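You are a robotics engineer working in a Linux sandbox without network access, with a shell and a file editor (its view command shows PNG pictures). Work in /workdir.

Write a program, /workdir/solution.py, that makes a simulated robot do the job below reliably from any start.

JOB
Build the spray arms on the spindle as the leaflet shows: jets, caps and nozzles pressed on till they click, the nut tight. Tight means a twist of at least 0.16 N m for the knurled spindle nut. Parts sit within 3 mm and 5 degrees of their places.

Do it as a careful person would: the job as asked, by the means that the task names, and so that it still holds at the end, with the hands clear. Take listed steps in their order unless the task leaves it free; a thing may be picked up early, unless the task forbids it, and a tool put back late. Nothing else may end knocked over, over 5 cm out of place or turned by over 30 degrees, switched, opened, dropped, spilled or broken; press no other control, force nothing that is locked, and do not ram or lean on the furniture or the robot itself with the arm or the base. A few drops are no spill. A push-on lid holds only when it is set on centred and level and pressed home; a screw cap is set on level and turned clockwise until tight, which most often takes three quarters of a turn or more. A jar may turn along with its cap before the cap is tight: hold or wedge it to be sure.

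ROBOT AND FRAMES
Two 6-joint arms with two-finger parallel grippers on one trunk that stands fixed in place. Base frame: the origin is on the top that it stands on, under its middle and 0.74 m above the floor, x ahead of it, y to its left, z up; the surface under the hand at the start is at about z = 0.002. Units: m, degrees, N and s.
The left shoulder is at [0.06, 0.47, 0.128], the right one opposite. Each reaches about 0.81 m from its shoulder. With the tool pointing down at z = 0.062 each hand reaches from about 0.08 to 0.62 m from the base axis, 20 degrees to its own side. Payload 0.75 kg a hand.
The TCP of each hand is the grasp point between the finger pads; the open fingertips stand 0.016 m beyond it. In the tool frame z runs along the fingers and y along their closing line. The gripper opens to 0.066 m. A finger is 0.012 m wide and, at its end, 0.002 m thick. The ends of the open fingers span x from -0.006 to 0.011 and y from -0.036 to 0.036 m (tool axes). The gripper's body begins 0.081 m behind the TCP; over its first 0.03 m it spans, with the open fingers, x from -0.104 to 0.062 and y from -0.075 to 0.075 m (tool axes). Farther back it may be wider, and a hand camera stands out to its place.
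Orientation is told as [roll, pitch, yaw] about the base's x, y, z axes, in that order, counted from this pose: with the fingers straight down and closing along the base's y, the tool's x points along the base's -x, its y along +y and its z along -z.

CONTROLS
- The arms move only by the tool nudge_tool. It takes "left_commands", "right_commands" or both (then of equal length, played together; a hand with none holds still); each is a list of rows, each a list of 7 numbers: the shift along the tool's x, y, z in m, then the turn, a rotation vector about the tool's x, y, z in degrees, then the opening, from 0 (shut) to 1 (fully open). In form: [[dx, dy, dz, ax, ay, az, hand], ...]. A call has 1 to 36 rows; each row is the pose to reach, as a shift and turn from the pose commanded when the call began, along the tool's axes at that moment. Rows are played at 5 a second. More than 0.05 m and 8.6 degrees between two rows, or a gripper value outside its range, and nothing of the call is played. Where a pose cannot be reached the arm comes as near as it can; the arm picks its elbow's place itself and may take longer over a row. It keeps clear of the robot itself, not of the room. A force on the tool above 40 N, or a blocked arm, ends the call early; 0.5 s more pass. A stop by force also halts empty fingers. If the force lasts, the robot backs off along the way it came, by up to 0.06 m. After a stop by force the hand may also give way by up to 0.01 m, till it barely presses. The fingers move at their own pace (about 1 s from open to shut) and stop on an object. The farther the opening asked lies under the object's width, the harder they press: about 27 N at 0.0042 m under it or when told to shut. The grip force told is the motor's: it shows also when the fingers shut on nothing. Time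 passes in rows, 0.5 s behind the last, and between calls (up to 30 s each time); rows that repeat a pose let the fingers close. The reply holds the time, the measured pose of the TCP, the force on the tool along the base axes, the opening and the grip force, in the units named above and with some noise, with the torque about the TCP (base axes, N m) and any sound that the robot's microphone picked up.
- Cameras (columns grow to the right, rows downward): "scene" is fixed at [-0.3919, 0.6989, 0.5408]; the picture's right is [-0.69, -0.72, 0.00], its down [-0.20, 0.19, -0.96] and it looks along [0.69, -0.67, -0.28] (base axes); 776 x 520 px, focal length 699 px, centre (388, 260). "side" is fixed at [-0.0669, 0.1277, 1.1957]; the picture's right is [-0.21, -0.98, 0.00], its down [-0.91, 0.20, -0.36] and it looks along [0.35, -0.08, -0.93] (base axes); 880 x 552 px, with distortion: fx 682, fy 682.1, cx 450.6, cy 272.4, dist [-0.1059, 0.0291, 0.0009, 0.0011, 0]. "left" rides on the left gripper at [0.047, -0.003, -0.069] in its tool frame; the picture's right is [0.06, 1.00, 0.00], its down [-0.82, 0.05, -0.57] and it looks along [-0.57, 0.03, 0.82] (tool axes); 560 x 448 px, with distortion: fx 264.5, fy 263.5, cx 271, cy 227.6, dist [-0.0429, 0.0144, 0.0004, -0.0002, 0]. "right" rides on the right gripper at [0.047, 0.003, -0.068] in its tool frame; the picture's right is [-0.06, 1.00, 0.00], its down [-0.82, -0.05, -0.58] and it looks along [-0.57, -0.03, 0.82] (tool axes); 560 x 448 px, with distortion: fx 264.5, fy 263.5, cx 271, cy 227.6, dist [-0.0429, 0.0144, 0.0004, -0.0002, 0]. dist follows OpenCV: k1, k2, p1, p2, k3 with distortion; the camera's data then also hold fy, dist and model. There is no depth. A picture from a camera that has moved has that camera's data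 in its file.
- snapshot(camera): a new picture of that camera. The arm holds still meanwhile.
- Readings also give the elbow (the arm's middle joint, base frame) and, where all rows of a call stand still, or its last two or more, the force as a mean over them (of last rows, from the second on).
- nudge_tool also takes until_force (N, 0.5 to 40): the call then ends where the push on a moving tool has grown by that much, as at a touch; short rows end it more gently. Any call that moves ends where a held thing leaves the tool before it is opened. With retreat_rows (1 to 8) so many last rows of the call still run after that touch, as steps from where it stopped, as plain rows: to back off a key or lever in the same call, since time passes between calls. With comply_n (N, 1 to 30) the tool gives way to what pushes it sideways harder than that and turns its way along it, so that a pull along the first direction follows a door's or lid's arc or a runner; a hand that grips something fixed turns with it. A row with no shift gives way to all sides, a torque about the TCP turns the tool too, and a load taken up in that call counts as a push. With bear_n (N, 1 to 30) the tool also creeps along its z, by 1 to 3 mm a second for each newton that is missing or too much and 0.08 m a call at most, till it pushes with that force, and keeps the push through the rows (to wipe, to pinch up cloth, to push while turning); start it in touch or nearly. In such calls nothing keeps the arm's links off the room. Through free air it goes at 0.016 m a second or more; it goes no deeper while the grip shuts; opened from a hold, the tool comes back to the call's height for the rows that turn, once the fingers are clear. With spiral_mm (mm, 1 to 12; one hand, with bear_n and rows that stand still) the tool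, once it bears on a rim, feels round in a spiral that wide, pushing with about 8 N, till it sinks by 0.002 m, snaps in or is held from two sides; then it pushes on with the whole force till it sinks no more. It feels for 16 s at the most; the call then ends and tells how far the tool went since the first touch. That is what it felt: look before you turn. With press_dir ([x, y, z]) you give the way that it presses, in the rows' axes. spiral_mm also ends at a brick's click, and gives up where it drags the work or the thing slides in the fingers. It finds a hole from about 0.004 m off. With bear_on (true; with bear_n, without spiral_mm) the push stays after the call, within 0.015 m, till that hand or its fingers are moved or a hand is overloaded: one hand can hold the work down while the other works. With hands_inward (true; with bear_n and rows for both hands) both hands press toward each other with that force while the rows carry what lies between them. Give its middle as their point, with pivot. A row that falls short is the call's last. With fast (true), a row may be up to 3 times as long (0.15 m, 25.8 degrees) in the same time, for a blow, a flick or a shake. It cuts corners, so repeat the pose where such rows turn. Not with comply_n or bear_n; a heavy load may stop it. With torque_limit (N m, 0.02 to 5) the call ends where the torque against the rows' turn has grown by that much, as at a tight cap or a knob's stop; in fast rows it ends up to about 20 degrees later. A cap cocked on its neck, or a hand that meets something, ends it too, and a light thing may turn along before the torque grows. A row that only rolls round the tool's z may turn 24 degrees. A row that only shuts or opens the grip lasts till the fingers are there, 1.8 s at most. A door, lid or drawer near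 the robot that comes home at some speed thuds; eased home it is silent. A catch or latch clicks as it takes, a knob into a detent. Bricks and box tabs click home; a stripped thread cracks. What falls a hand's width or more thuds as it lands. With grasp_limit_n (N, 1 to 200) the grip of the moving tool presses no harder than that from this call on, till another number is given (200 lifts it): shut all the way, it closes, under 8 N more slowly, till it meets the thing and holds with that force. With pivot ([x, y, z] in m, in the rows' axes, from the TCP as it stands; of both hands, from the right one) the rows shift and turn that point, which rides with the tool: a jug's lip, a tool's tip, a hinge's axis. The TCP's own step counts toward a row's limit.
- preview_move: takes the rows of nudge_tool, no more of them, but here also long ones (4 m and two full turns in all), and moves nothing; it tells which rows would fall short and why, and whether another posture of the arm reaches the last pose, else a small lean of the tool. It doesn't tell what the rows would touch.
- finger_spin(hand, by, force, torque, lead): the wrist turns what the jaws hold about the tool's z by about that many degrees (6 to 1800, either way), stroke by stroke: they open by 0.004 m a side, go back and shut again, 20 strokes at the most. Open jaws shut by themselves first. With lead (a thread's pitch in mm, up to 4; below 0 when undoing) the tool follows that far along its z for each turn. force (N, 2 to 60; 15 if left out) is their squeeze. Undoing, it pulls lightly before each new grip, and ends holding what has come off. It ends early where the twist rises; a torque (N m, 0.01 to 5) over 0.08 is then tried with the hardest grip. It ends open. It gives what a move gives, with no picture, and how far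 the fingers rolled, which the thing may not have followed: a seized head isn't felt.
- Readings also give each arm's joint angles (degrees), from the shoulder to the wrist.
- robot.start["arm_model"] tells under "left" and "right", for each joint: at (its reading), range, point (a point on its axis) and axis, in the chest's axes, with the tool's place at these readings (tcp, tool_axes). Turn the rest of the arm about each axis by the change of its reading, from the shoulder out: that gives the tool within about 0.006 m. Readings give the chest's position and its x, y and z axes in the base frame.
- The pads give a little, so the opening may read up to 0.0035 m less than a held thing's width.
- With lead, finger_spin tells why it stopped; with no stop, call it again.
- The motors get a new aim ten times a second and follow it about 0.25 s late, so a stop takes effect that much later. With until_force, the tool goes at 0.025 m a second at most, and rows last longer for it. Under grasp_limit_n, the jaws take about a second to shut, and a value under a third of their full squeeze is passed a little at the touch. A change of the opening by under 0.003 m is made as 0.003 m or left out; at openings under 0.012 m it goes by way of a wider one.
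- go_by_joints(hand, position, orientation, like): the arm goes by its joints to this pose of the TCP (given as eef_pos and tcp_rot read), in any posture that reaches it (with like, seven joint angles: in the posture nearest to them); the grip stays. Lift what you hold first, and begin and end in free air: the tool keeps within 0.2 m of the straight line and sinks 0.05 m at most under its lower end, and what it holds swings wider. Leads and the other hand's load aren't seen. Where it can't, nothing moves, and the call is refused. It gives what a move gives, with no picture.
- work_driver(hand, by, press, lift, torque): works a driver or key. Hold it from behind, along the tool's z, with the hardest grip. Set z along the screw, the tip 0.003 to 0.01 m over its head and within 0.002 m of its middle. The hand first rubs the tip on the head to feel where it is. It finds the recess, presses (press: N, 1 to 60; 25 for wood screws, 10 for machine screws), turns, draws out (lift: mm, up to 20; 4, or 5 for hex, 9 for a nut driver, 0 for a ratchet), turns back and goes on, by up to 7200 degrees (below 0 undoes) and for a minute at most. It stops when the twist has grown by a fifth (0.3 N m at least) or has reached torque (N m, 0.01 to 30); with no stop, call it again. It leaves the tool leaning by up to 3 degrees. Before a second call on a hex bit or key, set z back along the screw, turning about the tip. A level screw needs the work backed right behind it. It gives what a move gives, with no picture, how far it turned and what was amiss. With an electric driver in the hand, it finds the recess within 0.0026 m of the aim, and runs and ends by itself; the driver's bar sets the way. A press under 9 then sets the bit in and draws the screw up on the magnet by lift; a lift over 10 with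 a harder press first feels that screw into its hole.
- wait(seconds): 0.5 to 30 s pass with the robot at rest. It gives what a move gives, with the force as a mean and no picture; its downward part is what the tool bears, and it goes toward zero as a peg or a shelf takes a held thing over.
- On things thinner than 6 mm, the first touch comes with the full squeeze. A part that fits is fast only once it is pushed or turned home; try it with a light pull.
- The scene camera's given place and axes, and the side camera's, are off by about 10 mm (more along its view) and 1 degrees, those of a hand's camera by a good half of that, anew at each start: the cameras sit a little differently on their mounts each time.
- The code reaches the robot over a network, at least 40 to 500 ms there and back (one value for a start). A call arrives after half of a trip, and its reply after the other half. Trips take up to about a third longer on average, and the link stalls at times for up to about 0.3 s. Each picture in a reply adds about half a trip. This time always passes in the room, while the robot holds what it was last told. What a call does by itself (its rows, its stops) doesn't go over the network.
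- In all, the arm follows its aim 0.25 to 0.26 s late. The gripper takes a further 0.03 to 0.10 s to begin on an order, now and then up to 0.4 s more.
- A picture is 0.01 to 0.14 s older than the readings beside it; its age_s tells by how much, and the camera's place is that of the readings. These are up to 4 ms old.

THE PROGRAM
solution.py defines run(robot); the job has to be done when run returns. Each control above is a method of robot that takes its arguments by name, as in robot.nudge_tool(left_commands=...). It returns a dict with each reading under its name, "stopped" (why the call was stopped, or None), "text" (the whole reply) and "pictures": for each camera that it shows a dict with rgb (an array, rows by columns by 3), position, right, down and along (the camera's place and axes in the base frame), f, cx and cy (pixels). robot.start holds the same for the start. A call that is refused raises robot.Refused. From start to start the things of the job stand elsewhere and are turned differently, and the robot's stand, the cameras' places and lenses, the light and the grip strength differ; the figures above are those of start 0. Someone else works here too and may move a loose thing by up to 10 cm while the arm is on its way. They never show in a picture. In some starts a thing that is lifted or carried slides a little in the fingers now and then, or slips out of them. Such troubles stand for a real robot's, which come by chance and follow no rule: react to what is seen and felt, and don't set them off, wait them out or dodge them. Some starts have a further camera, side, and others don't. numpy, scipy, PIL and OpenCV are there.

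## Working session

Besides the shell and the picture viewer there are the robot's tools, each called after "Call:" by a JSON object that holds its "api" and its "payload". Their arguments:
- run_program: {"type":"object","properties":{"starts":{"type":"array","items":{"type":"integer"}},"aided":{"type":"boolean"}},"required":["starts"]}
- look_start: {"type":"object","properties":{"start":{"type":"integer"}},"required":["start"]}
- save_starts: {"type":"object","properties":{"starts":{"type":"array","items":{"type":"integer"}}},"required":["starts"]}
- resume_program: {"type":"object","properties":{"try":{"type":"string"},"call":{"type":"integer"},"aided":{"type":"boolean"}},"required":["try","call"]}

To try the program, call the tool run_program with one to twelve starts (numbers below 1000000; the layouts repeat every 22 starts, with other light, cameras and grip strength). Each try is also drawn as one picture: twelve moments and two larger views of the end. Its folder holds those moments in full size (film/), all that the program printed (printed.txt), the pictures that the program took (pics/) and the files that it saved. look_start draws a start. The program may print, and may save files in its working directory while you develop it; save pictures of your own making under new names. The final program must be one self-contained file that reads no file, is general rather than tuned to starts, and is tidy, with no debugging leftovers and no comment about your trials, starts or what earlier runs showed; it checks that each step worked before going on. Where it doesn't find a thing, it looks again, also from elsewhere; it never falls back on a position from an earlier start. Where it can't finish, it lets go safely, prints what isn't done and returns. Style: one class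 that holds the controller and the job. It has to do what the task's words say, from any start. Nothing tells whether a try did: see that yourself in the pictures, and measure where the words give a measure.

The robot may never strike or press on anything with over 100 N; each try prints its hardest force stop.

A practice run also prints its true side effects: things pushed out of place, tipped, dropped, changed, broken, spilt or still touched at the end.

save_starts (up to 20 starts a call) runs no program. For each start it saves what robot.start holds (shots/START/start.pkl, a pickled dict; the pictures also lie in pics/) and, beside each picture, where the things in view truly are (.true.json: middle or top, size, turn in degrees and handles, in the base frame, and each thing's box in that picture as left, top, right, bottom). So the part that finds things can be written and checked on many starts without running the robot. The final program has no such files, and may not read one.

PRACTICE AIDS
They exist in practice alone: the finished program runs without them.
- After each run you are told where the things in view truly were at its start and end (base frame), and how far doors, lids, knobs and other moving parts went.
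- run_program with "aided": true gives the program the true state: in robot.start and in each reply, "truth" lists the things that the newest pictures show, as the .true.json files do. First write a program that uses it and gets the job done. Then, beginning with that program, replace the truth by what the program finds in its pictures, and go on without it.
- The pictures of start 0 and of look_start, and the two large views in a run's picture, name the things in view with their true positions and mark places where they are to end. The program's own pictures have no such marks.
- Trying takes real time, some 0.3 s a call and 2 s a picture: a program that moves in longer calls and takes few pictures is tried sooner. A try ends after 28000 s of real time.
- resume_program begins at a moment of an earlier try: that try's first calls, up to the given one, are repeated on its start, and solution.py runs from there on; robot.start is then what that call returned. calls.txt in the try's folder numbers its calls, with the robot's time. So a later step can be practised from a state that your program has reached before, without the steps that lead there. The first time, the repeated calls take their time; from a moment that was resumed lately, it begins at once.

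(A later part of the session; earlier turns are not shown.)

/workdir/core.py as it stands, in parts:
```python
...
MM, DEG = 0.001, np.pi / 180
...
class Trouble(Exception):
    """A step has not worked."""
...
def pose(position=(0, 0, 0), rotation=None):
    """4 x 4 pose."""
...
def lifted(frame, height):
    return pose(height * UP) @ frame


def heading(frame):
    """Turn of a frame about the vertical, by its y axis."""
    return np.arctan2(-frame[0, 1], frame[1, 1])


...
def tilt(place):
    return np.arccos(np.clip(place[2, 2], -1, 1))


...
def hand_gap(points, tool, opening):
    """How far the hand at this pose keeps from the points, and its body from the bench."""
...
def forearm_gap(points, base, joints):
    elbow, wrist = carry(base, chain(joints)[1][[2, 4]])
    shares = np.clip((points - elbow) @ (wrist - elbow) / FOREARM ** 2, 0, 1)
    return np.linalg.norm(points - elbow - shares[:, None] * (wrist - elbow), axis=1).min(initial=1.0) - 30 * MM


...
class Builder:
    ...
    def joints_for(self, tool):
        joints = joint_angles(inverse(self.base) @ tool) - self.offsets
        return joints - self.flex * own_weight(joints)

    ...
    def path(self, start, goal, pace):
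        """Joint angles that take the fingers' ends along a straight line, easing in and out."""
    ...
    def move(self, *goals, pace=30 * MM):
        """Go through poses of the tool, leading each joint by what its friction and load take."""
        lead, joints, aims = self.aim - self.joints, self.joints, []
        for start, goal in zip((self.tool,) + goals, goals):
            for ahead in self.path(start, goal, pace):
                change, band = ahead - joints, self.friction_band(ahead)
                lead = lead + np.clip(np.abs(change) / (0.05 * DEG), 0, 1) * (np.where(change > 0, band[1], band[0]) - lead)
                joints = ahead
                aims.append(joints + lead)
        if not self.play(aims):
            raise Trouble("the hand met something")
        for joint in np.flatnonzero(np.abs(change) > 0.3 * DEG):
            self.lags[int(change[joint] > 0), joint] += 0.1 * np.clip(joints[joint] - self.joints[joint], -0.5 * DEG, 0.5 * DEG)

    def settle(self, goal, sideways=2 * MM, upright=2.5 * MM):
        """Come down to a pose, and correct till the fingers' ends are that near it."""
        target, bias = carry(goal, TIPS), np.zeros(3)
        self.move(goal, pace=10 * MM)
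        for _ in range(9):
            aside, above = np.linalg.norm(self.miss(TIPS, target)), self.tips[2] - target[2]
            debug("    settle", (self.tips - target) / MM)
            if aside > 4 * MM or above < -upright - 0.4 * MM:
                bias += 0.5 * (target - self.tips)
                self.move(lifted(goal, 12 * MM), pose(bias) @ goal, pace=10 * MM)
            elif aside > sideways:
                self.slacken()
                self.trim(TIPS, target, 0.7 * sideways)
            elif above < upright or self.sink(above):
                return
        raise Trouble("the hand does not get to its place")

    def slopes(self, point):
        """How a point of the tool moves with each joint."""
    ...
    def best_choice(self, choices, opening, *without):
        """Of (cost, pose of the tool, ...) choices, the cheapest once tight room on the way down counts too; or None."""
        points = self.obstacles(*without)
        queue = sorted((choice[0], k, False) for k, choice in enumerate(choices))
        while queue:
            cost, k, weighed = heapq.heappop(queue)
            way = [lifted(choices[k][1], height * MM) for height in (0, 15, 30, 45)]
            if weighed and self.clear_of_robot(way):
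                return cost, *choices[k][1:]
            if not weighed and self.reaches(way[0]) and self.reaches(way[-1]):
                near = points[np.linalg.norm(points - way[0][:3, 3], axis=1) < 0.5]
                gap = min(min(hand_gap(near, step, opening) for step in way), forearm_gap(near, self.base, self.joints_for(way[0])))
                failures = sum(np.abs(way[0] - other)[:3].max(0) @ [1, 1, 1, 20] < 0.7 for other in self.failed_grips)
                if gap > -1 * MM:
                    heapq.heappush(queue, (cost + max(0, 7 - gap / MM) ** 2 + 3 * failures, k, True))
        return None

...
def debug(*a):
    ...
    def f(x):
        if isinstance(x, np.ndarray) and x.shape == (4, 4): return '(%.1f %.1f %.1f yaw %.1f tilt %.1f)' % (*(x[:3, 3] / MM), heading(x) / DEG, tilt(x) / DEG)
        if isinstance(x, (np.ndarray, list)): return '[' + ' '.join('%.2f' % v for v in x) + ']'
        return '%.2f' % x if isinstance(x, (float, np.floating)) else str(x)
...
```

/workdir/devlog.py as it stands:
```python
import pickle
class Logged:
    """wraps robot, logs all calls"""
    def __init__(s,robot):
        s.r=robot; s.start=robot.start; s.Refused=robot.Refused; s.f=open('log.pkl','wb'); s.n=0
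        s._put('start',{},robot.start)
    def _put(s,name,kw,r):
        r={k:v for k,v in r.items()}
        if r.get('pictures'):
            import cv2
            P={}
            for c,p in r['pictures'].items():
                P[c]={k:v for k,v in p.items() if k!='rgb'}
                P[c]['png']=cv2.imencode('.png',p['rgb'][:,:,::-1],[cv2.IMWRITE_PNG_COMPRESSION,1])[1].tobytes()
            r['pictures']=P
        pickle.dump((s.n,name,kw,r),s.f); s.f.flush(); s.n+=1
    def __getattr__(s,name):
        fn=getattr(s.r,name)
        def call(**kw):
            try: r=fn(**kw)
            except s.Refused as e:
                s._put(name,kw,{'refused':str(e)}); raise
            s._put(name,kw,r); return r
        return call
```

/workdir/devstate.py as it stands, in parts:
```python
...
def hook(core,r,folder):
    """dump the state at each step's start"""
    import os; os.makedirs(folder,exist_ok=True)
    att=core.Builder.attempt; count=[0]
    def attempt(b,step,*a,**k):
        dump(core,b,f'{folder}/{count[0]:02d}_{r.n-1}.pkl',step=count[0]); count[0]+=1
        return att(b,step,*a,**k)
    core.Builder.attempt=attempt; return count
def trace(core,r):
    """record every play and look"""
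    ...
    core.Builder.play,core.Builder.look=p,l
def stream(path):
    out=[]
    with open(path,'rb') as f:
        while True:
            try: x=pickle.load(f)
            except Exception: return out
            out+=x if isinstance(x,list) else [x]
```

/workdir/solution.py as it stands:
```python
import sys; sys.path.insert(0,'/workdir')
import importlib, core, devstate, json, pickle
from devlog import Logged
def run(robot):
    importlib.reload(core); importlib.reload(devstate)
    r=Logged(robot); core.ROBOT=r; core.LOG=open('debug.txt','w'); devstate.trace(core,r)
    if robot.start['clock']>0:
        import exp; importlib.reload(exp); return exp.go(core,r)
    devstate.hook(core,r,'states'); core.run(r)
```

View /workdir/runs/033_start16/film.png

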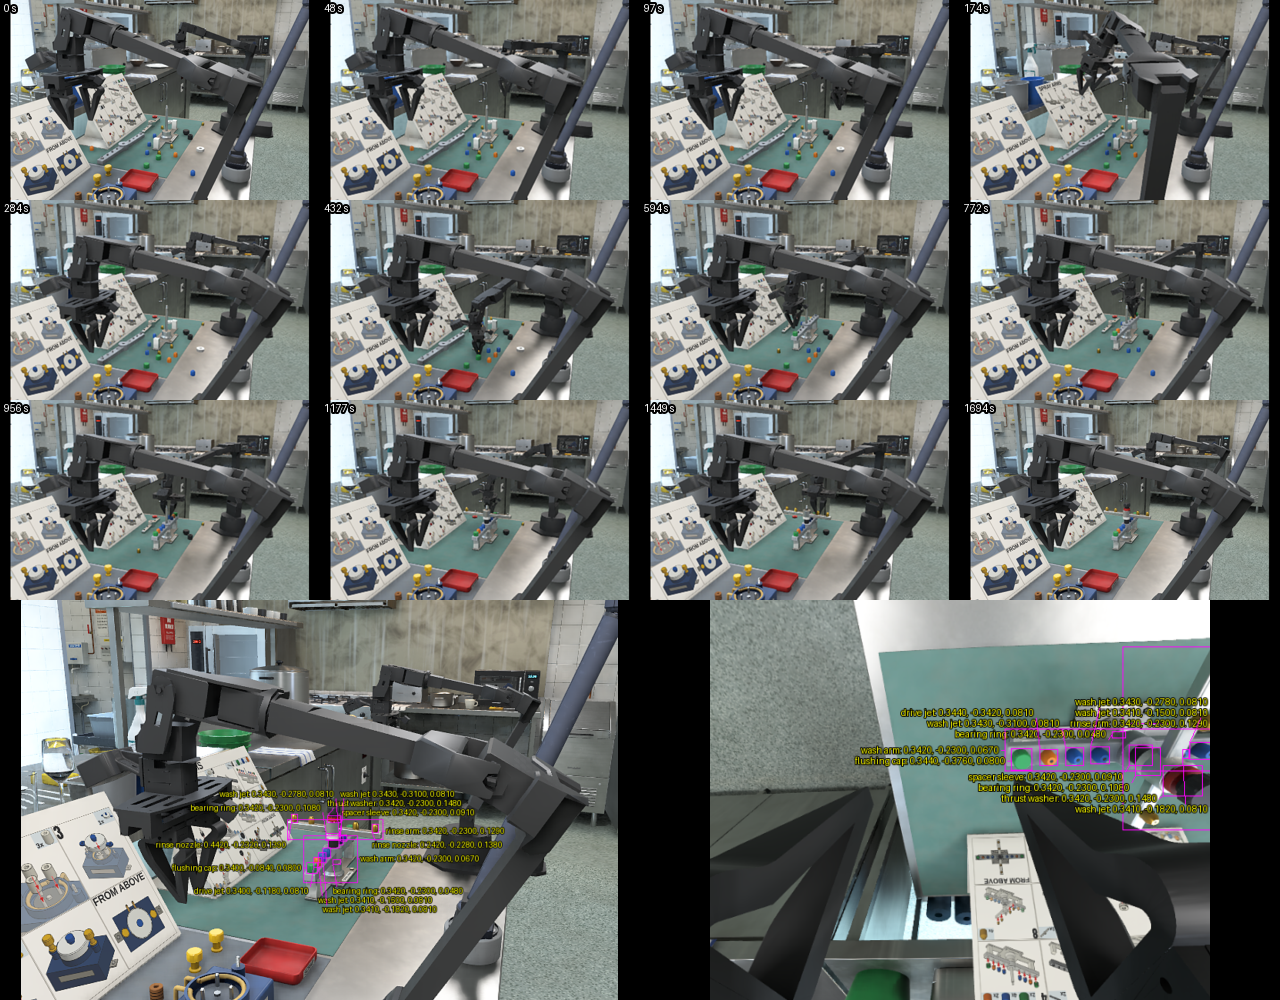

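```bash
cd /workdir && cat > ed.py <<'E'
def sub(f,*pairs):
    s=open('/workdir/src/'+f).read()
    for a,b in zip(pairs[::2],pairs[1::2]):
        assert s.count(a)==1,(f,a,s.count(a))
        s=s.replace(a,b)
    open('/workdir/src/'+f,'w').write(s)
E
python - <<'E'
from ed import sub
sub('8_control.py','''        self.move(goal, pace=10 * MM)
        for _ in range(9):
''','''        self.move(goal, goal, pace=7 * MM)
        for _ in range(9):
''','''                self.move(lifted(goal, 12 * MM), pose(bias) @ goal, pace=10 * MM)
''','''                self.move(*[lifted(goal, 12 * MM)] * 2, *[pose(bias) @ goal] * 2, pace=4 * MM)
''','''                return
        raise Trouble("the hand does not get to its place")
''','''                return
        if np.linalg.norm(self.tips - target) > upright + 2 * MM:
            raise Trouble("the hand does not get to its place")
''','''        lead, joints, aims = self.aim - self.joints, self.joints, []
''','''        lead, joints, aims, last = self.aim - self.joints, self.joints, [], np.zeros(6)
''','''                joints = ahead
''','''                joints, last = ahead, change if np.abs(change).max() > 0.01 * DEG else last
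''','''        for joint in np.flatnonzero(np.abs(change) > 0.3 * DEG):
            self.lags[int(change[joint] > 0), joint]''','''        for joint in np.flatnonzero(np.abs(last) > 0.3 * DEG):
            self.lags[int(last[joint] > 0), joint]''')
sub('9_job.py','''                gap = min(min(hand_gap(near, step, opening) for step in way), forearm_gap(near, self.base, self.joints_for(way[0])))
                failures = sum(np.abs(way[0] - other)[:3].max(0) @ [1, 1, 1, 20] < 0.7 for other in self.failed_grips)
                if gap > -1 * MM:
                    heapq.heappush(queue, (cost + max(0, 7 - gap / MM) ** 2 + 3 * failures, k, True))
''','''                joints = self.joints_for(way[0])
                gap = min(min(hand_gap(near, step, opening) for step in way), forearm_gap(near, self.base, joints))
                failures = sum(np.abs(way[0] - other)[:3].max(0) @ [1, 1, 1, 20] < 0.7 for other in self.failed_grips)
                stretch = max(0, 55 - joints[2] / DEG)
                if gap > -1 * MM:
                    heapq.heappush(queue, (cost + max(0, 7 - gap / MM) ** 2 + 3 * failures + stretch / 2, k, True))
''','''the cheapest once tight room on the way down counts too; or None."""''','''the cheapest once tight room and a stretched arm count too; or None."""''')
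E
cat > build.sh <<'E'
cd /workdir; cat src/[1-9]_*.py > core.py
cat >> core.py <<'F'


def debug(*a):
    import sys
    def f(x):
        if isinstance(x, np.ndarray) and x.shape == (4, 4): return '(%.1f %.1f %.1f yaw %.1f tilt %.1f)' % (*(x[:3, 3] / MM), heading(x) / DEG, tilt(x) / DEG)
        if isinstance(x, (np.ndarray, list)): return '[' + ' '.join('%.2f' % v for v in x) + ']'
        return '%.2f' % x if isinstance(x, (float, np.floating)) else str(x)
    LOG.write(' '.join([str(getattr(ROBOT, 'n', ''))] + [f(x) for x in a]) + '\n'); LOG.flush()
import sys
LOG, ROBOT = sys.stdout, None
F
python - <<'F'
import re
s=open('core.py').read()+open('devlog.py').read()+re.sub(r'def load\(.*?(?=def hook)','',open('devstate.py').read(),flags=re.S).split('def stream')[0]+'''
plain_run = run
def run(robot):
    global LOG, ROBOT
    ROBOT = r = Logged(robot); LOG = open('debug.txt', 'w'); me = SimpleNamespace(**globals()); trace(me, r)
    #RESUME
    hook(me, r, 'states'); plain_run(r)
'''
open('solution.py','w').write(s)
open('solution_exp.py','w').write(s.replace('#RESUME',"sys.path.insert(0, '/workdir'); import exp; return exp.go(me, r)"))
F
E
sh build.sh; python -c "
import solution; print('ok')"; tail -50 solution.py | head -30
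```

```text
ok
            import cv2
            P={}
            for c,p in r['pictures'].items():
                P[c]={k:v for k,v in p.items() if k!='rgb'}
                P[c]['png']=cv2.imencode('.png',p['rgb'][:,:,::-1],[cv2.IMWRITE_PNG_COMPRESSION,1])[1].tobytes()
            r['pictures']=P
        pickle.dump((s.n,name,kw,r),s.f); s.f.flush(); s.n+=1
    def __getattr__(s,name):
        fn=getattr(s.r,name)
        def call(**kw):
            try: r=fn(**kw)
            except s.Refused as e:
                s._put(name,kw,{'refused':str(e)}); raise
            s._put(name,kw,r); return r
        return call
import pickle,io
def dump(core,b,path,**extra):
    names={id(k):k.name for k in core.KINDS+[core.STAND]}
    class P(pickle.Pickler):
        def persistent_id(s,o): return names.get(id(o))
    st={k:v for k,v in vars(b).items() if k not in('robot','reply','helper')}
    with open(path,'wb') as f: P(f).dump((st,extra))
def hook(core,r,folder):
    """dump the state at each step's start"""
    import os; os.makedirs(folder,exist_ok=True)
    att=core.Builder.attempt; count=[0]
    def attempt(b,step,*a,**k):
        dump(core,b,f'{folder}/{count[0]:02d}_{r.n-1}.pkl',step=count[0]); count[0]+=1
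        return att(b,step,*a,**k)
    core.Builder.attempt=attempt; return count
```

Call:
{"api": "run_program", "payload": {"starts": [44,46,50,52,53,55,58,60,61,62,63,64]}}

```text
start 44: the program ran to its end; ended at 1415 s after 1017 calls; force stops 0; side effects: none; picture: runs/034_start44/film.png
truly, at the start (base frame, m): bearing ring middle [0.211, -0.231, 0.007], turned -126.0 degrees; wash arm middle [0.475, -0.066, 0.015], turned -91.0 degrees; spacer sleeve middle [0.293, -0.477, 0.013], turned -52.0 degrees; bearing ring middle [0.238, -0.326, 0.008], turned 7.0 degrees; rinse arm middle [0.475, -0.368, 0.017], turned -92.0 degrees; thrust washer middle [0.236, -0.405, 0.007], turned 174.0 degrees; drive jet middle [0.211, -0.075, 0.009], turned 97.0 degrees; wash jet middle [0.394, -0.095, 0.011], turned 148.0 degrees; wash jet middle [0.303, -0.006, 0.011], turned -33.0 degrees; wash jet middle [0.419, -0.028, 0.011], turned 136.0 degrees; wash jet middle [0.421, -0.24, 0.011], turned 100.0 degrees; drive jet middle [0.357, 0.043, 0.011], turned 156.0 degrees; flushing cap middle [0.422, -0.303, 0.01], turned -104.0 degrees; flushing cap middle [0.281, -0.062, 0.01], turned -111.0 degrees; rinse nozzle middle [0.249, -0.512, 0.011], turned -17.0 degrees; rinse nozzle middle [0.163, -0.159, 0.009], turned 106.0 degrees
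truly, at the end (base frame, m): bearing ring middle [0.342, -0.23, 0.048], turned -130.0 degrees; wash arm middle [0.342, -0.23, 0.067], turned -92.0 degrees; spacer sleeve middle [0.342, -0.23, 0.091], turned -52.0 degrees; bearing ring middle [0.342, -0.23, 0.108], turned 0.0 degrees; rinse arm middle [0.342, -0.23, 0.129], turned -180.0 degrees; thrust washer middle [0.342, -0.23, 0.148], turned -179.0 degrees; drive jet middle [0.338, -0.342, 0.081], turned 96.0 degrees; wash jet middle [0.339, -0.31, 0.081], turned -145.0 degrees; wash jet middle [0.343, -0.182, 0.081], turned -126.0 degrees; wash jet middle [0.344, -0.15, 0.081], turned -136.0 degrees; wash jet middle [0.34, -0.278, 0.081], turned 157.0 degrees; drive jet middle [0.345, -0.118, 0.081], turned 113.0 degrees; flushing cap middle [0.337, -0.376, 0.08], turned -107.0 degrees; flushing cap middle [0.346, -0.084, 0.08], turned -113.0 degrees; rinse nozzle middle [0.242, -0.231, 0.138], turned 72.0 degrees; rinse nozzle middle [0.397, -0.23, 0.138], turned -159.0 degrees
Trouble: the wash jet is no longer where it was
Trouble: the rinse nozzle has shifted in the fingers
The spray arms are built.

start 46: the program ran to its end; ended at 1527 s after 971 calls; force stops 0; side effects: none; picture: runs/034_start46/film.png
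truly, at the start (base frame, m): bearing ring middle [0.352, -0.414, 0.008], turned -130.0 degrees; wash arm middle [0.465, -0.033, 0.015], turned -89.0 degrees; spacer sleeve middle [0.173, -0.117, 0.011], turned 92.0 degrees; bearing ring middle [0.147, -0.202, 0.006], turned -17.0 degrees; rinse arm middle [0.485, -0.381, 0.017], turned -90.0 degrees; thrust washer middle [0.284, -0.365, 0.007], turned 36.0 degrees; drive jet middle [0.237, -0.175, 0.011], turned -153.0 degrees; wash jet middle [0.235, -0.098, 0.011], turned -47.0 degrees; wash jet middle [0.306, 0.006, 0.011], turned -134.0 degrees; wash jet middle [0.274, -0.133, 0.011], turned -97.0 degrees; wash jet middle [0.057, -0.089, 0.009], turned 54.0 degrees; drive jet middle [0.303, 0.057, 0.011], turned 10.0 degrees; flushing cap middle [0.214, -0.226, 0.008], turned 157.0 degrees; flushing cap middle [0.244, 0.045, 0.01], turned -89.0 degrees; rinse nozzle middle [0.304, -0.516, 0.011], turned 114.0 degrees; rinse nozzle middle [0.217, -0.288, 0.009], turned -22.0 degrees
truly, at the end (base frame, m): bearing ring middle [0.342, -0.23, 0.048], turned -88.0 degrees; wash arm middle [0.342, -0.23, 0.067], turned -89.0 degrees; spacer sleeve middle [0.343, -0.23, 0.091], turned 106.0 degrees; bearing ring middle [0.342, -0.23, 0.108], turned -18.0 degrees; rinse arm middle [0.342, -0.23, 0.129], turned -1.0 degrees; thrust washer middle [0.342, -0.23, 0.148], turned 36.0 degrees; drive jet middle [0.34, -0.118, 0.081], turned -153.0 degrees; wash jet middle [0.343, -0.31, 0.081], turned 44.0 degrees; wash jet middle [0.343, -0.278, 0.081], turned -42.0 degrees; wash jet middle [0.341, -0.182, 0.081], turned 164.0 degrees; wash jet middle [0.341, -0.15, 0.081], turned 165.0 degrees; drive jet middle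 [0.344, -0.342, 0.081], turned 16.0 degrees; flushing cap middle [0.34, -0.084, 0.08], turned 158.0 degrees; flushing cap middle [0.344, -0.376, 0.08], turned -89.0 degrees; rinse nozzle middle [0.287, -0.229, 0.138], turned -158.0 degrees; rinse nozzle middle [0.443, -0.231, 0.138], turned 67.0 degrees
The spray arms are built.

start 50: the program ran to its end; ended at 1636 s after 1045 calls; force stops 1, the hardest at 40 N; side effects: none; picture: runs/034_start50/film.png
truly, at the start (base frame, m): bearing ring middle [0.154, -0.002, 0.006], turned -114.0 degrees; wash arm middle [0.48, -0.034, 0.015], turned -88.0 degrees; spacer sleeve middle [0.332, -0.013, 0.013], turned -138.0 degrees; bearing ring middle [0.223, -0.094, 0.008], turned 131.0 degrees; rinse arm middle [0.467, -0.365, 0.017], turned -100.0 degrees; thrust washer middle [0.218, -0.392, 0.006], turned -7.0 degrees; drive jet middle [0.287, -0.018, 0.011], turned -103.0 degrees; wash jet middle [0.184, -0.215, 0.009], turned 144.0 degrees; wash jet middle [0.397, -0.089, 0.011], turned -113.0 degrees; wash jet middle [0.388, -0.138, 0.011], turned -136.0 degrees; wash jet middle [0.22, -0.183, 0.01], turned -174.0 degrees; drive jet middle [0.384, -0.029, 0.011], turned -70.0 degrees; flushing cap middle [0.286, -0.104, 0.01], turned 45.0 degrees; flushing cap middle [0.273, -0.319, 0.01], turned -52.0 degrees; rinse nozzle middle [0.343, -0.444, 0.011], turned -72.0 degrees; rinse nozzle middle [0.215, -0.499, 0.009], turned -92.0 degrees
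truly, at the end (base frame, m): bearing ring middle [0.342, -0.23, 0.108], turned -106.0 degrees; wash arm middle [0.342, -0.23, 0.067], turned -89.0 degrees; spacer sleeve middle [0.342, -0.23, 0.091], turned -138.0 degrees; bearing ring middle [0.342, -0.23, 0.048], turned 127.0 degrees; rinse arm middle [0.342, -0.23, 0.129], turned -180.0 degrees; thrust washer middle [0.342, -0.23, 0.148], turned -6.0 degrees; drive jet middle [0.34, -0.118, 0.081], turned -104.0 degrees; wash jet middle [0.343, -0.278, 0.081], turned -125.0 degrees; wash jet middle [0.341, -0.182, 0.081], turned -34.0 degrees; wash jet middle [0.341, -0.15, 0.081], turned -45.0 degrees; wash jet middle [0.344, -0.31, 0.081], turned -175.0 degrees; drive jet middle [0.344, -0.342, 0.081], turned -80.0 degrees; flushing cap middle [0.339, -0.084, 0.08], turned 44.0 degrees; flushing cap middle [0.345, -0.376, 0.08], turned -53.0 degrees; rinse nozzle middle [0.397, -0.23, 0.137], turned 67.0 degrees; rinse nozzle middle [0.442, -0.23, 0.139], turned -6.0 degrees
The spray arms are built.

start 52: the program ran to its end; ended at 1289 s after 908 calls; force stops 0; side effects: none; picture: runs/034_start52/film.png
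truly, at the start (base frame, m): bearing ring middle [0.184, -0.074, 0.006], turned -79.0 degrees; wash arm middle [0.479, -0.079, 0.015], turned -91.0 degrees; spacer sleeve middle [0.233, -0.077, 0.013], turned -101.0 degrees; bearing ring middle [0.124, -0.34, 0.006], turned -125.0 degrees; rinse arm middle [0.489, -0.38, 0.017], turned -93.0 degrees; thrust washer middle [0.326, -0.448, 0.007], turned 112.0 degrees; drive jet middle [0.402, -0.348, 0.011], turned -126.0 degrees; wash jet middle [0.211, -0.139, 0.009], turned 153.0 degrees; wash jet middle [0.427, -0.244, 0.011], turned -58.0 degrees; wash jet middle [0.209, -0.315, 0.009], turned -53.0 degrees; wash jet middle [0.193, -0.22, 0.009], turned -168.0 degrees; drive jet middle [0.24, -0.19, 0.011], turned 55.0 degrees; flushing cap middle [0.313, 0.069, 0.01], turned 88.0 degrees; flushing cap middle [0.109, -0.083, 0.008], turned 66.0 degrees; rinse nozzle middle [0.44, -0.438, 0.011], turned 81.0 degrees; rinse nozzle middle [0.253, -0.366, 0.011], turned -125.0 degrees
truly, at the end (base frame, m): bearing ring middle [0.342, -0.23, 0.048], turned -68.0 degrees; wash arm middle [0.342, -0.23, 0.067], turned -90.0 degrees; spacer sleeve middle [0.342, -0.23, 0.091], turned -100.0 degrees; bearing ring middle [0.342, -0.23, 0.108], turned -179.0 degrees; rinse arm middle [0.342, -0.23, 0.129], turned 179.0 degrees; thrust washer middle [0.342, -0.23, 0.148], turned 73.0 degrees; drive jet middle [0.343, -0.118, 0.081], turned 45.0 degrees; wash jet middle [0.342, -0.31, 0.081], turned -115.0 degrees; wash jet middle [0.342, -0.182, 0.081], turned -166.0 degrees; wash jet middle [0.342, -0.15, 0.081], turned 39.0 degrees; wash jet middle [0.342, -0.278, 0.081], turned -75.0 degrees; drive jet middle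 [0.342, -0.342, 0.081], turned 46.0 degrees; flushing cap middle [0.343, -0.084, 0.08], turned 28.0 degrees; flushing cap middle [0.342, -0.376, 0.08], turned 68.0 degrees; rinse nozzle middle [0.397, -0.231, 0.137], turned 170.0 degrees; rinse nozzle middle [0.287, -0.229, 0.137], turned -31.0 degrees
Trouble: the bearing ring catches on the spindle
The spray arms are built.

start 53: the program ran to its end; ended at 1698 s after 1011 calls; force stops 2, the hardest at 40 N; side effects: none; picture: runs/034_start53/film.png
truly, at the start (base frame, m): bearing ring middle [0.258, -0.136, 0.008], turned -35.0 degrees; wash arm middle [0.485, -0.062, 0.015], turned -90.0 degrees; spacer sleeve middle [0.252, -0.191, 0.013], turned -126.0 degrees; bearing ring middle [0.238, -0.505, 0.008], turned -160.0 degrees; rinse arm middle [0.485, -0.38, 0.017], turned -90.0 degrees; thrust washer middle [0.436, -0.279, 0.007], turned 77.0 degrees; drive jet middle [0.237, -0.402, 0.011], turned 114.0 degrees; wash jet middle [0.109, -0.254, 0.009], turned 1.0 degrees; wash jet middle [0.307, 0.075, 0.011], turned 155.0 degrees; wash jet middle [0.368, -0.454, 0.011], turned -122.0 degrees; wash jet middle [0.334, 0.036, 0.011], turned -81.0 degrees; drive jet middle [0.277, 0.021, 0.011], turned 151.0 degrees; flushing cap middle [0.426, -0.144, 0.01], turned 88.0 degrees; flushing cap middle [0.305, -0.058, 0.01], turned 50.0 degrees; rinse nozzle middle [0.234, -0.456, 0.011], turned 118.0 degrees; rinse nozzle middle [0.212, -0.306, 0.009], turned 166.0 degrees
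truly, at the end (base frame, m): bearing ring middle [0.342, -0.23, 0.048], turned -26.0 degrees; wash arm middle [0.342, -0.23, 0.067], turned -90.0 degrees; spacer sleeve middle [0.342, -0.23, 0.091], turned -126.0 degrees; bearing ring middle [0.342, -0.23, 0.108], turned -159.0 degrees; rinse arm middle [0.342, -0.23, 0.129], turned -180.0 degrees; thrust washer middle [0.342, -0.23, 0.148], turned 76.0 degrees; drive jet middle [0.342, -0.118, 0.081], turned 113.0 degrees; wash jet middle [0.342, -0.15, 0.081], turned 90.0 degrees; wash jet middle [0.342, -0.31, 0.081], turned -165.0 degrees; wash jet middle [0.342, -0.182, 0.081], turned 156.0 degrees; wash jet middle [0.342, -0.278, 0.081], turned 8.0 degrees; drive jet middle [0.342, -0.342, 0.081], turned 151.0 degrees; flushing cap middle [0.342, -0.084, 0.08], turned 86.0 degrees; flushing cap middle [0.342, -0.376, 0.08], turned 60.0 degrees; rinse nozzle middle [0.442, -0.23, 0.138], turned -159.0 degrees; rinse nozzle middle [0.397, -0.23, 0.138], turned -46.0 degrees
Trouble: the rinse arm is not to be seen on the spindle
The spray arms are built.

start 55: the program ran to its end; ended at 1637 s after 981 calls; force stops 0; side effects: spray spacer on the floor; picture: runs/034_start55/film.png
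truly, at the start (base frame, m): bearing ring middle [0.403, -0.139, 0.008], turned -70.0 degrees; wash arm middle [0.491, -0.04, 0.015], turned -88.0 degrees; spacer sleeve middle [0.379, -0.393, 0.013], turned 164.0 degrees; bearing ring middle [0.421, -0.241, 0.008], turned -80.0 degrees; rinse arm middle [0.437, -0.406, 0.017], turned -89.0 degrees; thrust washer middle [0.202, -0.337, 0.005], turned 81.0 degrees; drive jet middle [0.306, 0.05, 0.011], turned 154.0 degrees; wash jet middle [0.225, -0.22, 0.011], turned 116.0 degrees; wash jet middle [0.097, -0.09, 0.009], turned -163.0 degrees; wash jet middle [0.271, -0.162, 0.011], turned 120.0 degrees; wash jet middle [0.207, -0.178, 0.009], turned -137.0 degrees; drive jet middle [0.331, -0.017, 0.011], turned 168.0 degrees; flushing cap middle [0.417, -0.057, 0.01], turned 2.0 degrees; flushing cap middle [0.429, 0.036, 0.01], turned 46.0 degrees; rinse nozzle middle [0.231, -0.284, 0.011], turned 125.0 degrees; rinse nozzle middle [0.271, -0.358, 0.011], turned -47.0 degrees
truly, at the end (base frame, m): bearing ring middle [0.403, -0.139, 0.008], turned -70.0 degrees; wash arm middle [0.342, -0.23, 0.067], turned -93.0 degrees; spacer sleeve middle [0.111, -1.115, -0.729], turned 8.0 degrees; bearing ring middle [0.342, -0.23, 0.048], turned -67.0 degrees; rinse arm middle [0.437, -0.406, 0.017], turned -89.0 degrees; thrust washer middle [0.202, -0.337, 0.005], turned 81.0 degrees; drive jet middle [0.336, -0.342, 0.081], turned 152.0 degrees; wash jet middle [0.339, -0.278, 0.081], turned -174.0 degrees; wash jet middle [0.347, -0.151, 0.081], turned -76.0 degrees; wash jet middle [0.338, -0.31, 0.081], turned -151.0 degrees; wash jet middle [0.345, -0.183, 0.081], turned 128.0 degrees; drive jet middle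 [0.348, -0.119, 0.081], turned 164.0 degrees; flushing cap middle [0.35, -0.085, 0.08], turned -2.0 degrees; flushing cap middle [0.334, -0.376, 0.08], turned -23.0 degrees; rinse nozzle middle [0.394, -0.453, 0.011], turned 126.0 degrees; rinse nozzle middle [0.271, -0.358, 0.011], turned -47.0 degrees
Trouble: the fingers missed the spacer sleeve
Trouble: the spacer sleeve is out of reach
Trouble: the spacer sleeve is out of reach
Trouble: the spacer sleeve is no longer where it was
Trouble: the spacer sleeve is out of reach
Trouble: the spacer sleeve is out of reach
Trouble: the spacer sleeve is out of reach
Trouble: the spacer sleeve is out of reach
Not done: put a spacer sleeve on the spindle; put a bearing ring on the spindle; put a rinse arm on the spindle; press a rinse nozzle onto the rinse arm; press a rinse nozzle onto the rinse arm; press a rinse nozzle onto the rinse arm; press a rinse nozzle onto the rinse arm; put a thrust washer on the spindle; screw the nut tight; line up the wash arm; line up the rinse arm

start 58: the program ran to its end; ended at 1388 s after 1069 calls; force stops 1, the hardest at 40 N; side effects: none; picture: runs/034_start58/film.png
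truly, at the start (base frame, m): bearing ring middle [0.383, -0.339, 0.008], turned 90.0 degrees; wash arm middle [0.483, -0.091, 0.015], turned -92.0 degrees; spacer sleeve middle [0.424, -0.267, 0.013], turned -27.0 degrees; bearing ring middle [0.402, -0.53, 0.008], turned -71.0 degrees; rinse arm middle [0.483, -0.388, 0.017], turned -92.0 degrees; thrust washer middle [0.249, -0.506, 0.007], turned -95.0 degrees; drive jet middle [0.29, -0.121, 0.011], turned 61.0 degrees; wash jet middle [0.259, -0.272, 0.011], turned 75.0 degrees; wash jet middle [0.285, 0.007, 0.011], turned 85.0 degrees; wash jet middle [0.118, -0.222, 0.009], turned 172.0 degrees; wash jet middle [0.216, -0.228, 0.01], turned -3.0 degrees; drive jet middle [0.404, -0.124, 0.011], turned -162.0 degrees; flushing cap middle [0.235, 0.022, 0.01], turned -88.0 degrees; flushing cap middle [0.366, 0.043, 0.01], turned -5.0 degrees; rinse nozzle middle [0.287, -0.383, 0.011], turned 119.0 degrees; rinse nozzle middle [0.414, -0.437, 0.011], turned -94.0 degrees
truly, at the end (base frame, m): bearing ring middle [0.342, -0.23, 0.048], turned 99.0 degrees; wash arm middle [0.342, -0.23, 0.067], turned -90.0 degrees; spacer sleeve middle [0.342, -0.23, 0.091], turned -30.0 degrees; bearing ring middle [0.342, -0.23, 0.108], turned -73.0 degrees; rinse arm middle [0.342, -0.23, 0.129], turned 179.0 degrees; thrust washer middle [0.342, -0.23, 0.148], turned -91.0 degrees; drive jet middle [0.342, -0.342, 0.081], turned 69.0 degrees; wash jet middle [0.342, -0.15, 0.081], turned 165.0 degrees; wash jet middle [0.342, -0.182, 0.081], turned -13.0 degrees; wash jet middle [0.342, -0.31, 0.081], turned -108.0 degrees; wash jet middle [0.342, -0.278, 0.081], turned 88.0 degrees; drive jet middle [0.343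, -0.118, 0.081], turned 179.0 degrees; flushing cap middle [0.343, -0.084, 0.08], turned -88.0 degrees; flushing cap middle [0.342, -0.376, 0.08], turned -57.0 degrees; rinse nozzle middle [0.397, -0.231, 0.138], turned -160.0 degrees; rinse nozzle middle [0.242, -0.229, 0.138], turned 112.0 degrees
Trouble: the drive jet is no longer where it was
Trouble: the rinse nozzle has shifted in the fingers
Trouble: the spindle nut has shifted in the fingers
The spray arms are built.

start 60: the program ran to its end; ended at 1754 s after 1314 calls; force stops 0; side effects: none; picture: runs/034_start60/film.png
truly, at the start (base frame, m): bearing ring middle [0.162, -0.159, 0.006], turned -55.0 degrees; wash arm middle [0.477, -0.051, 0.015], turned -97.0 degrees; spacer sleeve middle [0.234, -0.265, 0.013], turned 158.0 degrees; bearing ring middle [0.394, -0.45, 0.008], turned -46.0 degrees; rinse arm middle [0.47, -0.36, 0.017], turned -89.0 degrees; thrust washer middle [0.51, -0.51, 0.007], turned 85.0 degrees; drive jet middle [0.598, 0.009, 0.011], turned -167.0 degrees; wash jet middle [0.385, -0.121, 0.011], turned -6.0 degrees; wash jet middle [0.361, -0.039, 0.011], turned -13.0 degrees; wash jet middle [0.145, 0.053, 0.009], turned 107.0 degrees; wash jet middle [0.401, -0.225, 0.011], turned 71.0 degrees; drive jet middle [0.245, -0.061, 0.011], turned 104.0 degrees; flushing cap middle [0.32, 0.065, 0.01], turned 30.0 degrees; flushing cap middle [0.302, -0.014, 0.01], turned 3.0 degrees; rinse nozzle middle [0.314, -0.055, 0.011], turned 25.0 degrees; rinse nozzle middle [0.285, -0.136, 0.011], turned -129.0 degrees
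truly, at the end (base frame, m): bearing ring middle [0.342, -0.23, 0.048], turned -59.0 degrees; wash arm middle [0.342, -0.23, 0.067], turned -90.0 degrees; spacer sleeve middle [0.342, -0.23, 0.091], turned 167.0 degrees; bearing ring middle [0.342, -0.23, 0.108], turned -46.0 degrees; rinse arm middle [0.342, -0.23, 0.129], turned -180.0 degrees; thrust washer middle [0.342, -0.23, 0.148], turned 81.0 degrees; drive jet middle [0.342, -0.118, 0.081], turned -127.0 degrees; wash jet middle [0.342, -0.182, 0.081], turned -107.0 degrees; wash jet middle [0.341, -0.31, 0.081], turned 75.0 degrees; wash jet middle [0.341, -0.278, 0.081], turned -162.0 degrees; wash jet middle [0.342, -0.15, 0.081], turned 159.0 degrees; drive jet middle [0.341, -0.342, 0.081], turned 102.0 degrees; flushing cap middle [0.341, -0.376, 0.08], turned -18.0 degrees; flushing cap middle [0.342, -0.084, 0.08], turned 4.0 degrees; rinse nozzle middle [0.442, -0.229, 0.138], turned 157.0 degrees; rinse nozzle middle [0.242, -0.231, 0.138], turned -31.0 degrees
Trouble: the wash arm catches on the spindle
Trouble: the wash arm catches on the spindle
Trouble: the wash arm catches on the spindle
The spray arms are built.

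start 61: the program ran to its end; ended at 1724 s after 1064 calls; force stops 0; side effects: none; picture: runs/034_start61/film.png
truly, at the start (base frame, m): bearing ring middle [0.167, -0.367, 0.006], turned 169.0 degrees; wash arm middle [0.458, -0.031, 0.015], turned -92.0 degrees; spacer sleeve middle [0.395, -0.354, 0.013], turned -28.0 degrees; bearing ring middle [0.273, -0.202, 0.008], turned -63.0 degrees; rinse arm middle [0.485, -0.379, 0.017], turned -90.0 degrees; thrust washer middle [0.376, -0.468, 0.007], turned 175.0 degrees; drive jet middle [0.198, -0.28, 0.009], turned 133.0 degrees; wash jet middle [0.427, -0.295, 0.011], turned -131.0 degrees; wash jet middle [0.24, 0.025, 0.011], turned 30.0 degrees; wash jet middle [0.386, -0.131, 0.011], turned 76.0 degrees; wash jet middle [0.199, -0.135, 0.009], turned 65.0 degrees; drive jet middle [0.157, -0.05, 0.009], turned -33.0 degrees; flushing cap middle [0.27, 0.085, 0.01], turned 4.0 degrees; flushing cap middle [0.149, -0.281, 0.008], turned -99.0 degrees; rinse nozzle middle [0.286, -0.382, 0.011], turned -163.0 degrees; rinse nozzle middle [0.266, -0.454, 0.011], turned -80.0 degrees
truly, at the end (base frame, m): bearing ring middle [0.342, -0.23, 0.108], turned 117.0 degrees; wash arm middle [0.342, -0.23, 0.067], turned -90.0 degrees; spacer sleeve middle [0.341, -0.23, 0.091], turned -34.0 degrees; bearing ring middle [0.342, -0.23, 0.048], turned -74.0 degrees; rinse arm middle [0.342, -0.23, 0.129], turned -180.0 degrees; thrust washer middle [0.342, -0.23, 0.148], turned 175.0 degrees; drive jet middle [0.342, -0.342, 0.081], turned 132.0 degrees; wash jet middle [0.342, -0.182, 0.081], turned 139.0 degrees; wash jet middle [0.342, -0.15, 0.081], turned 115.0 degrees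; wash jet middle [0.342, -0.31, 0.081], turned 165.0 degrees; wash jet middle [0.342, -0.278, 0.081], turned 152.0 degrees; drive jet middle [0.342, -0.118, 0.081], turned -34.0 degrees; flushing cap middle [0.342, -0.084, 0.08], turned -48.0 degrees; flushing cap middle [0.342, -0.376, 0.08], turned -101.0 degrees; rinse nozzle middle [0.242, -0.231, 0.137], turned -71.0 degrees; rinse nozzle middle [0.287, -0.231, 0.138], turned 20.0 degrees
Trouble: the wash arm has slipped out of the fingers
Trouble: the wash jet has shifted in the fingers
The spray arms are built.

start 62: the program ran to its end; ended at 1545 s after 1047 calls; force stops 1, the hardest at 40 N; side effects: none; picture: runs/034_start62/film.png
truly, at the start (base frame, m): bearing ring middle [0.39, -0.057, 0.008], turned -75.0 degrees; wash arm middle [0.45, -0.032, 0.015], turned -90.0 degrees; spacer sleeve middle [0.166, -0.249, 0.011], turned -86.0 degrees; bearing ring middle [0.218, -0.474, 0.007], turned -4.0 degrees; rinse arm middle [0.473, -0.39, 0.017], turned -91.0 degrees; thrust washer middle [0.445, -0.236, 0.007], turned -154.0 degrees; drive jet middle [0.32, -0.027, 0.011], turned -99.0 degrees; wash jet middle [0.314, 0.074, 0.011], turned -50.0 degrees; wash jet middle [0.349, 0.027, 0.011], turned 169.0 degrees; wash jet middle [0.216, -0.319, 0.009], turned -89.0 degrees; wash jet middle [0.253, -0.147, 0.011], turned 138.0 degrees; drive jet middle [0.133, -0.019, 0.009], turned -16.0 degrees; flushing cap middle [0.252, -0.195, 0.01], turned 125.0 degrees; flushing cap middle [0.277, -0.058, 0.01], turned 34.0 degrees; rinse nozzle middle [0.186, -0.128, 0.009], turned 158.0 degrees; rinse nozzle middle [0.255, -0.411, 0.011], turned 79.0 degrees
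truly, at the end (base frame, m): bearing ring middle [0.342, -0.23, 0.048], turned -71.0 degrees; wash arm middle [0.342, -0.23, 0.067], turned -88.0 degrees; spacer sleeve middle [0.342, -0.23, 0.091], turned -83.0 degrees; bearing ring middle [0.342, -0.23, 0.108], turned -24.0 degrees; rinse arm middle [0.342, -0.23, 0.129], turned 180.0 degrees; thrust washer middle [0.342, -0.23, 0.148], turned -142.0 degrees; drive jet middle [0.339, -0.118, 0.081], turned -37.0 degrees; wash jet middle [0.34, -0.15, 0.081], turned -18.0 degrees; wash jet middle [0.341, -0.182, 0.081], turned 74.0 degrees; wash jet middle [0.344, -0.278, 0.081], turned 3.0 degrees; wash jet middle [0.345, -0.31, 0.081], turned -130.0 degrees; drive jet middle [0.345, -0.342, 0.081], turned -14.0 degrees; flushing cap middle [0.346, -0.376, 0.08], turned 117.0 degrees; flushing cap middle [0.338, -0.084, 0.08], turned 35.0 degrees; rinse nozzle middle [0.442, -0.231, 0.138], turned -114.0 degrees; rinse nozzle middle [0.397, -0.23, 0.138], turned 158.0 degrees
Trouble: the hand does not get to its place
Trouble: the rinse nozzle has shifted in the fingers
The spray arms are built.

start 63: the program ran to its end; ended at 1304 s after 1021 calls; force stops 0; side effects: none; picture: runs/034_start63/film.png
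truly, at the start (base frame, m): bearing ring middle [0.424, -0.3, 0.008], turned 94.0 degrees; wash arm middle [0.444, -0.03, 0.015], turned -86.0 degrees; spacer sleeve middle [0.34, -0.004, 0.013], turned 105.0 degrees; bearing ring middle [0.261, -0.203, 0.008], turned -75.0 degrees; rinse arm middle [0.493, -0.357, 0.017], turned -86.0 degrees; thrust washer middle [0.205, -0.102, 0.005], turned -56.0 degrees; drive jet middle [0.295, 0.044, 0.011], turned 139.0 degrees; wash jet middle [0.442, -0.253, 0.011], turned -23.0 degrees; wash jet middle [0.209, -0.217, 0.009], turned 103.0 degrees; wash jet middle [0.284, -0.318, 0.011], turned 120.0 degrees; wash jet middle [0.403, -0.235, 0.011], turned 132.0 degrees; drive jet middle [0.286, 0.091, 0.011], turned -67.0 degrees; flushing cap middle [0.14, -0.052, 0.008], turned 28.0 degrees; flushing cap middle [0.277, -0.009, 0.01], turned 60.0 degrees; rinse nozzle middle [0.36, -0.412, 0.011], turned -16.0 degrees; rinse nozzle middle [0.329, -0.061, 0.011], turned 51.0 degrees
truly, at the end (base frame, m): bearing ring middle [0.342, -0.23, 0.108], turned 94.0 degrees; wash arm middle [0.342, -0.23, 0.067], turned -89.0 degrees; spacer sleeve middle [0.342, -0.23, 0.091], turned 108.0 degrees; bearing ring middle [0.342, -0.23, 0.048], turned -80.0 degrees; rinse arm middle [0.342, -0.23, 0.129], turned 0.0 degrees; thrust washer middle [0.342, -0.23, 0.148], turned -56.0 degrees; drive jet middle [0.341, -0.118, 0.081], turned 90.0 degrees; wash jet middle [0.343, -0.278, 0.081], turned 68.0 degrees; wash jet middle [0.341, -0.15, 0.081], turned -165.0 degrees; wash jet middle [0.342, -0.182, 0.081], turned 30.0 degrees; wash jet middle [0.343, -0.31, 0.081], turned -137.0 degrees; drive jet middle [0.343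, -0.342, 0.081], turned -97.0 degrees; flushing cap middle [0.344, -0.376, 0.08], turned 28.0 degrees; flushing cap middle [0.341, -0.084, 0.08], turned 62.0 degrees; rinse nozzle middle [0.242, -0.231, 0.137], turned 71.0 degrees; rinse nozzle middle [0.442, -0.229, 0.137], turned -151.0 degrees
Trouble: the flushing cap has shifted in the fingers
Trouble: the drive jet is no longer where it was
The spray arms are built.

start 64: the program ran to its end; ended at 1484 s after 1073 calls; force stops 0; side effects: none; picture: runs/034_start64/film.png
truly, at the start (base frame, m): bearing ring middle [0.248, -0.293, 0.008], turned -36.0 degrees; wash arm middle [0.478, -0.048, 0.015], turned -89.0 degrees; spacer sleeve middle [0.185, -0.005, 0.011], turned -41.0 degrees; bearing ring middle [0.417, -0.341, 0.008], turned 84.0 degrees; rinse arm middle [0.488, -0.38, 0.017], turned -94.0 degrees; thrust washer middle [0.233, -0.215, 0.007], turned 127.0 degrees; drive jet middle [0.384, -0.046, 0.011], turned 164.0 degrees; wash jet middle [0.186, -0.142, 0.009], turned -128.0 degrees; wash jet middle [0.277, -0.106, 0.011], turned -105.0 degrees; wash jet middle [0.317, -0.354, 0.011], turned 42.0 degrees; wash jet middle [0.412, -0.149, 0.011], turned -150.0 degrees; drive jet middle [0.395, 0.08, 0.011], turned 128.0 degrees; flushing cap middle [0.327, 0.073, 0.01], turned -142.0 degrees; flushing cap middle [0.322, -0.023, 0.01], turned -4.0 degrees; rinse nozzle middle [0.276, -0.147, 0.011], turned 7.0 degrees; rinse nozzle middle [0.32, -0.404, 0.011], turned 82.0 degrees
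truly, at the end (base frame, m): bearing ring middle [0.342, -0.23, 0.048], turned -42.0 degrees; wash arm middle [0.342, -0.23, 0.067], turned -90.0 degrees; spacer sleeve middle [0.342, -0.23, 0.091], turned -37.0 degrees; bearing ring middle [0.342, -0.23, 0.108], turned 84.0 degrees; rinse arm middle [0.342, -0.23, 0.129], turned -179.0 degrees; thrust washer middle [0.342, -0.23, 0.148], turned 108.0 degrees; drive jet middle [0.343, -0.118, 0.081], turned 163.0 degrees; wash jet middle [0.342, -0.31, 0.081], turned -37.0 degrees; wash jet middle [0.342, -0.278, 0.081], turned -14.0 degrees; wash jet middle [0.343, -0.15, 0.081], turned 134.0 degrees; wash jet middle [0.342, -0.182, 0.081], turned 170.0 degrees; drive jet middle [0.342, -0.342, 0.081], turned 89.0 degrees; flushing cap middle [0.342, -0.376, 0.08], turned -169.0 degrees; flushing cap middle [0.343, -0.084, 0.08], turned -13.0 degrees; rinse nozzle middle [0.398, -0.229, 0.138], turned 112.0 degrees; rinse nozzle middle [0.242, -0.232, 0.138], turned 134.0 degrees
The spray arms are built.
```

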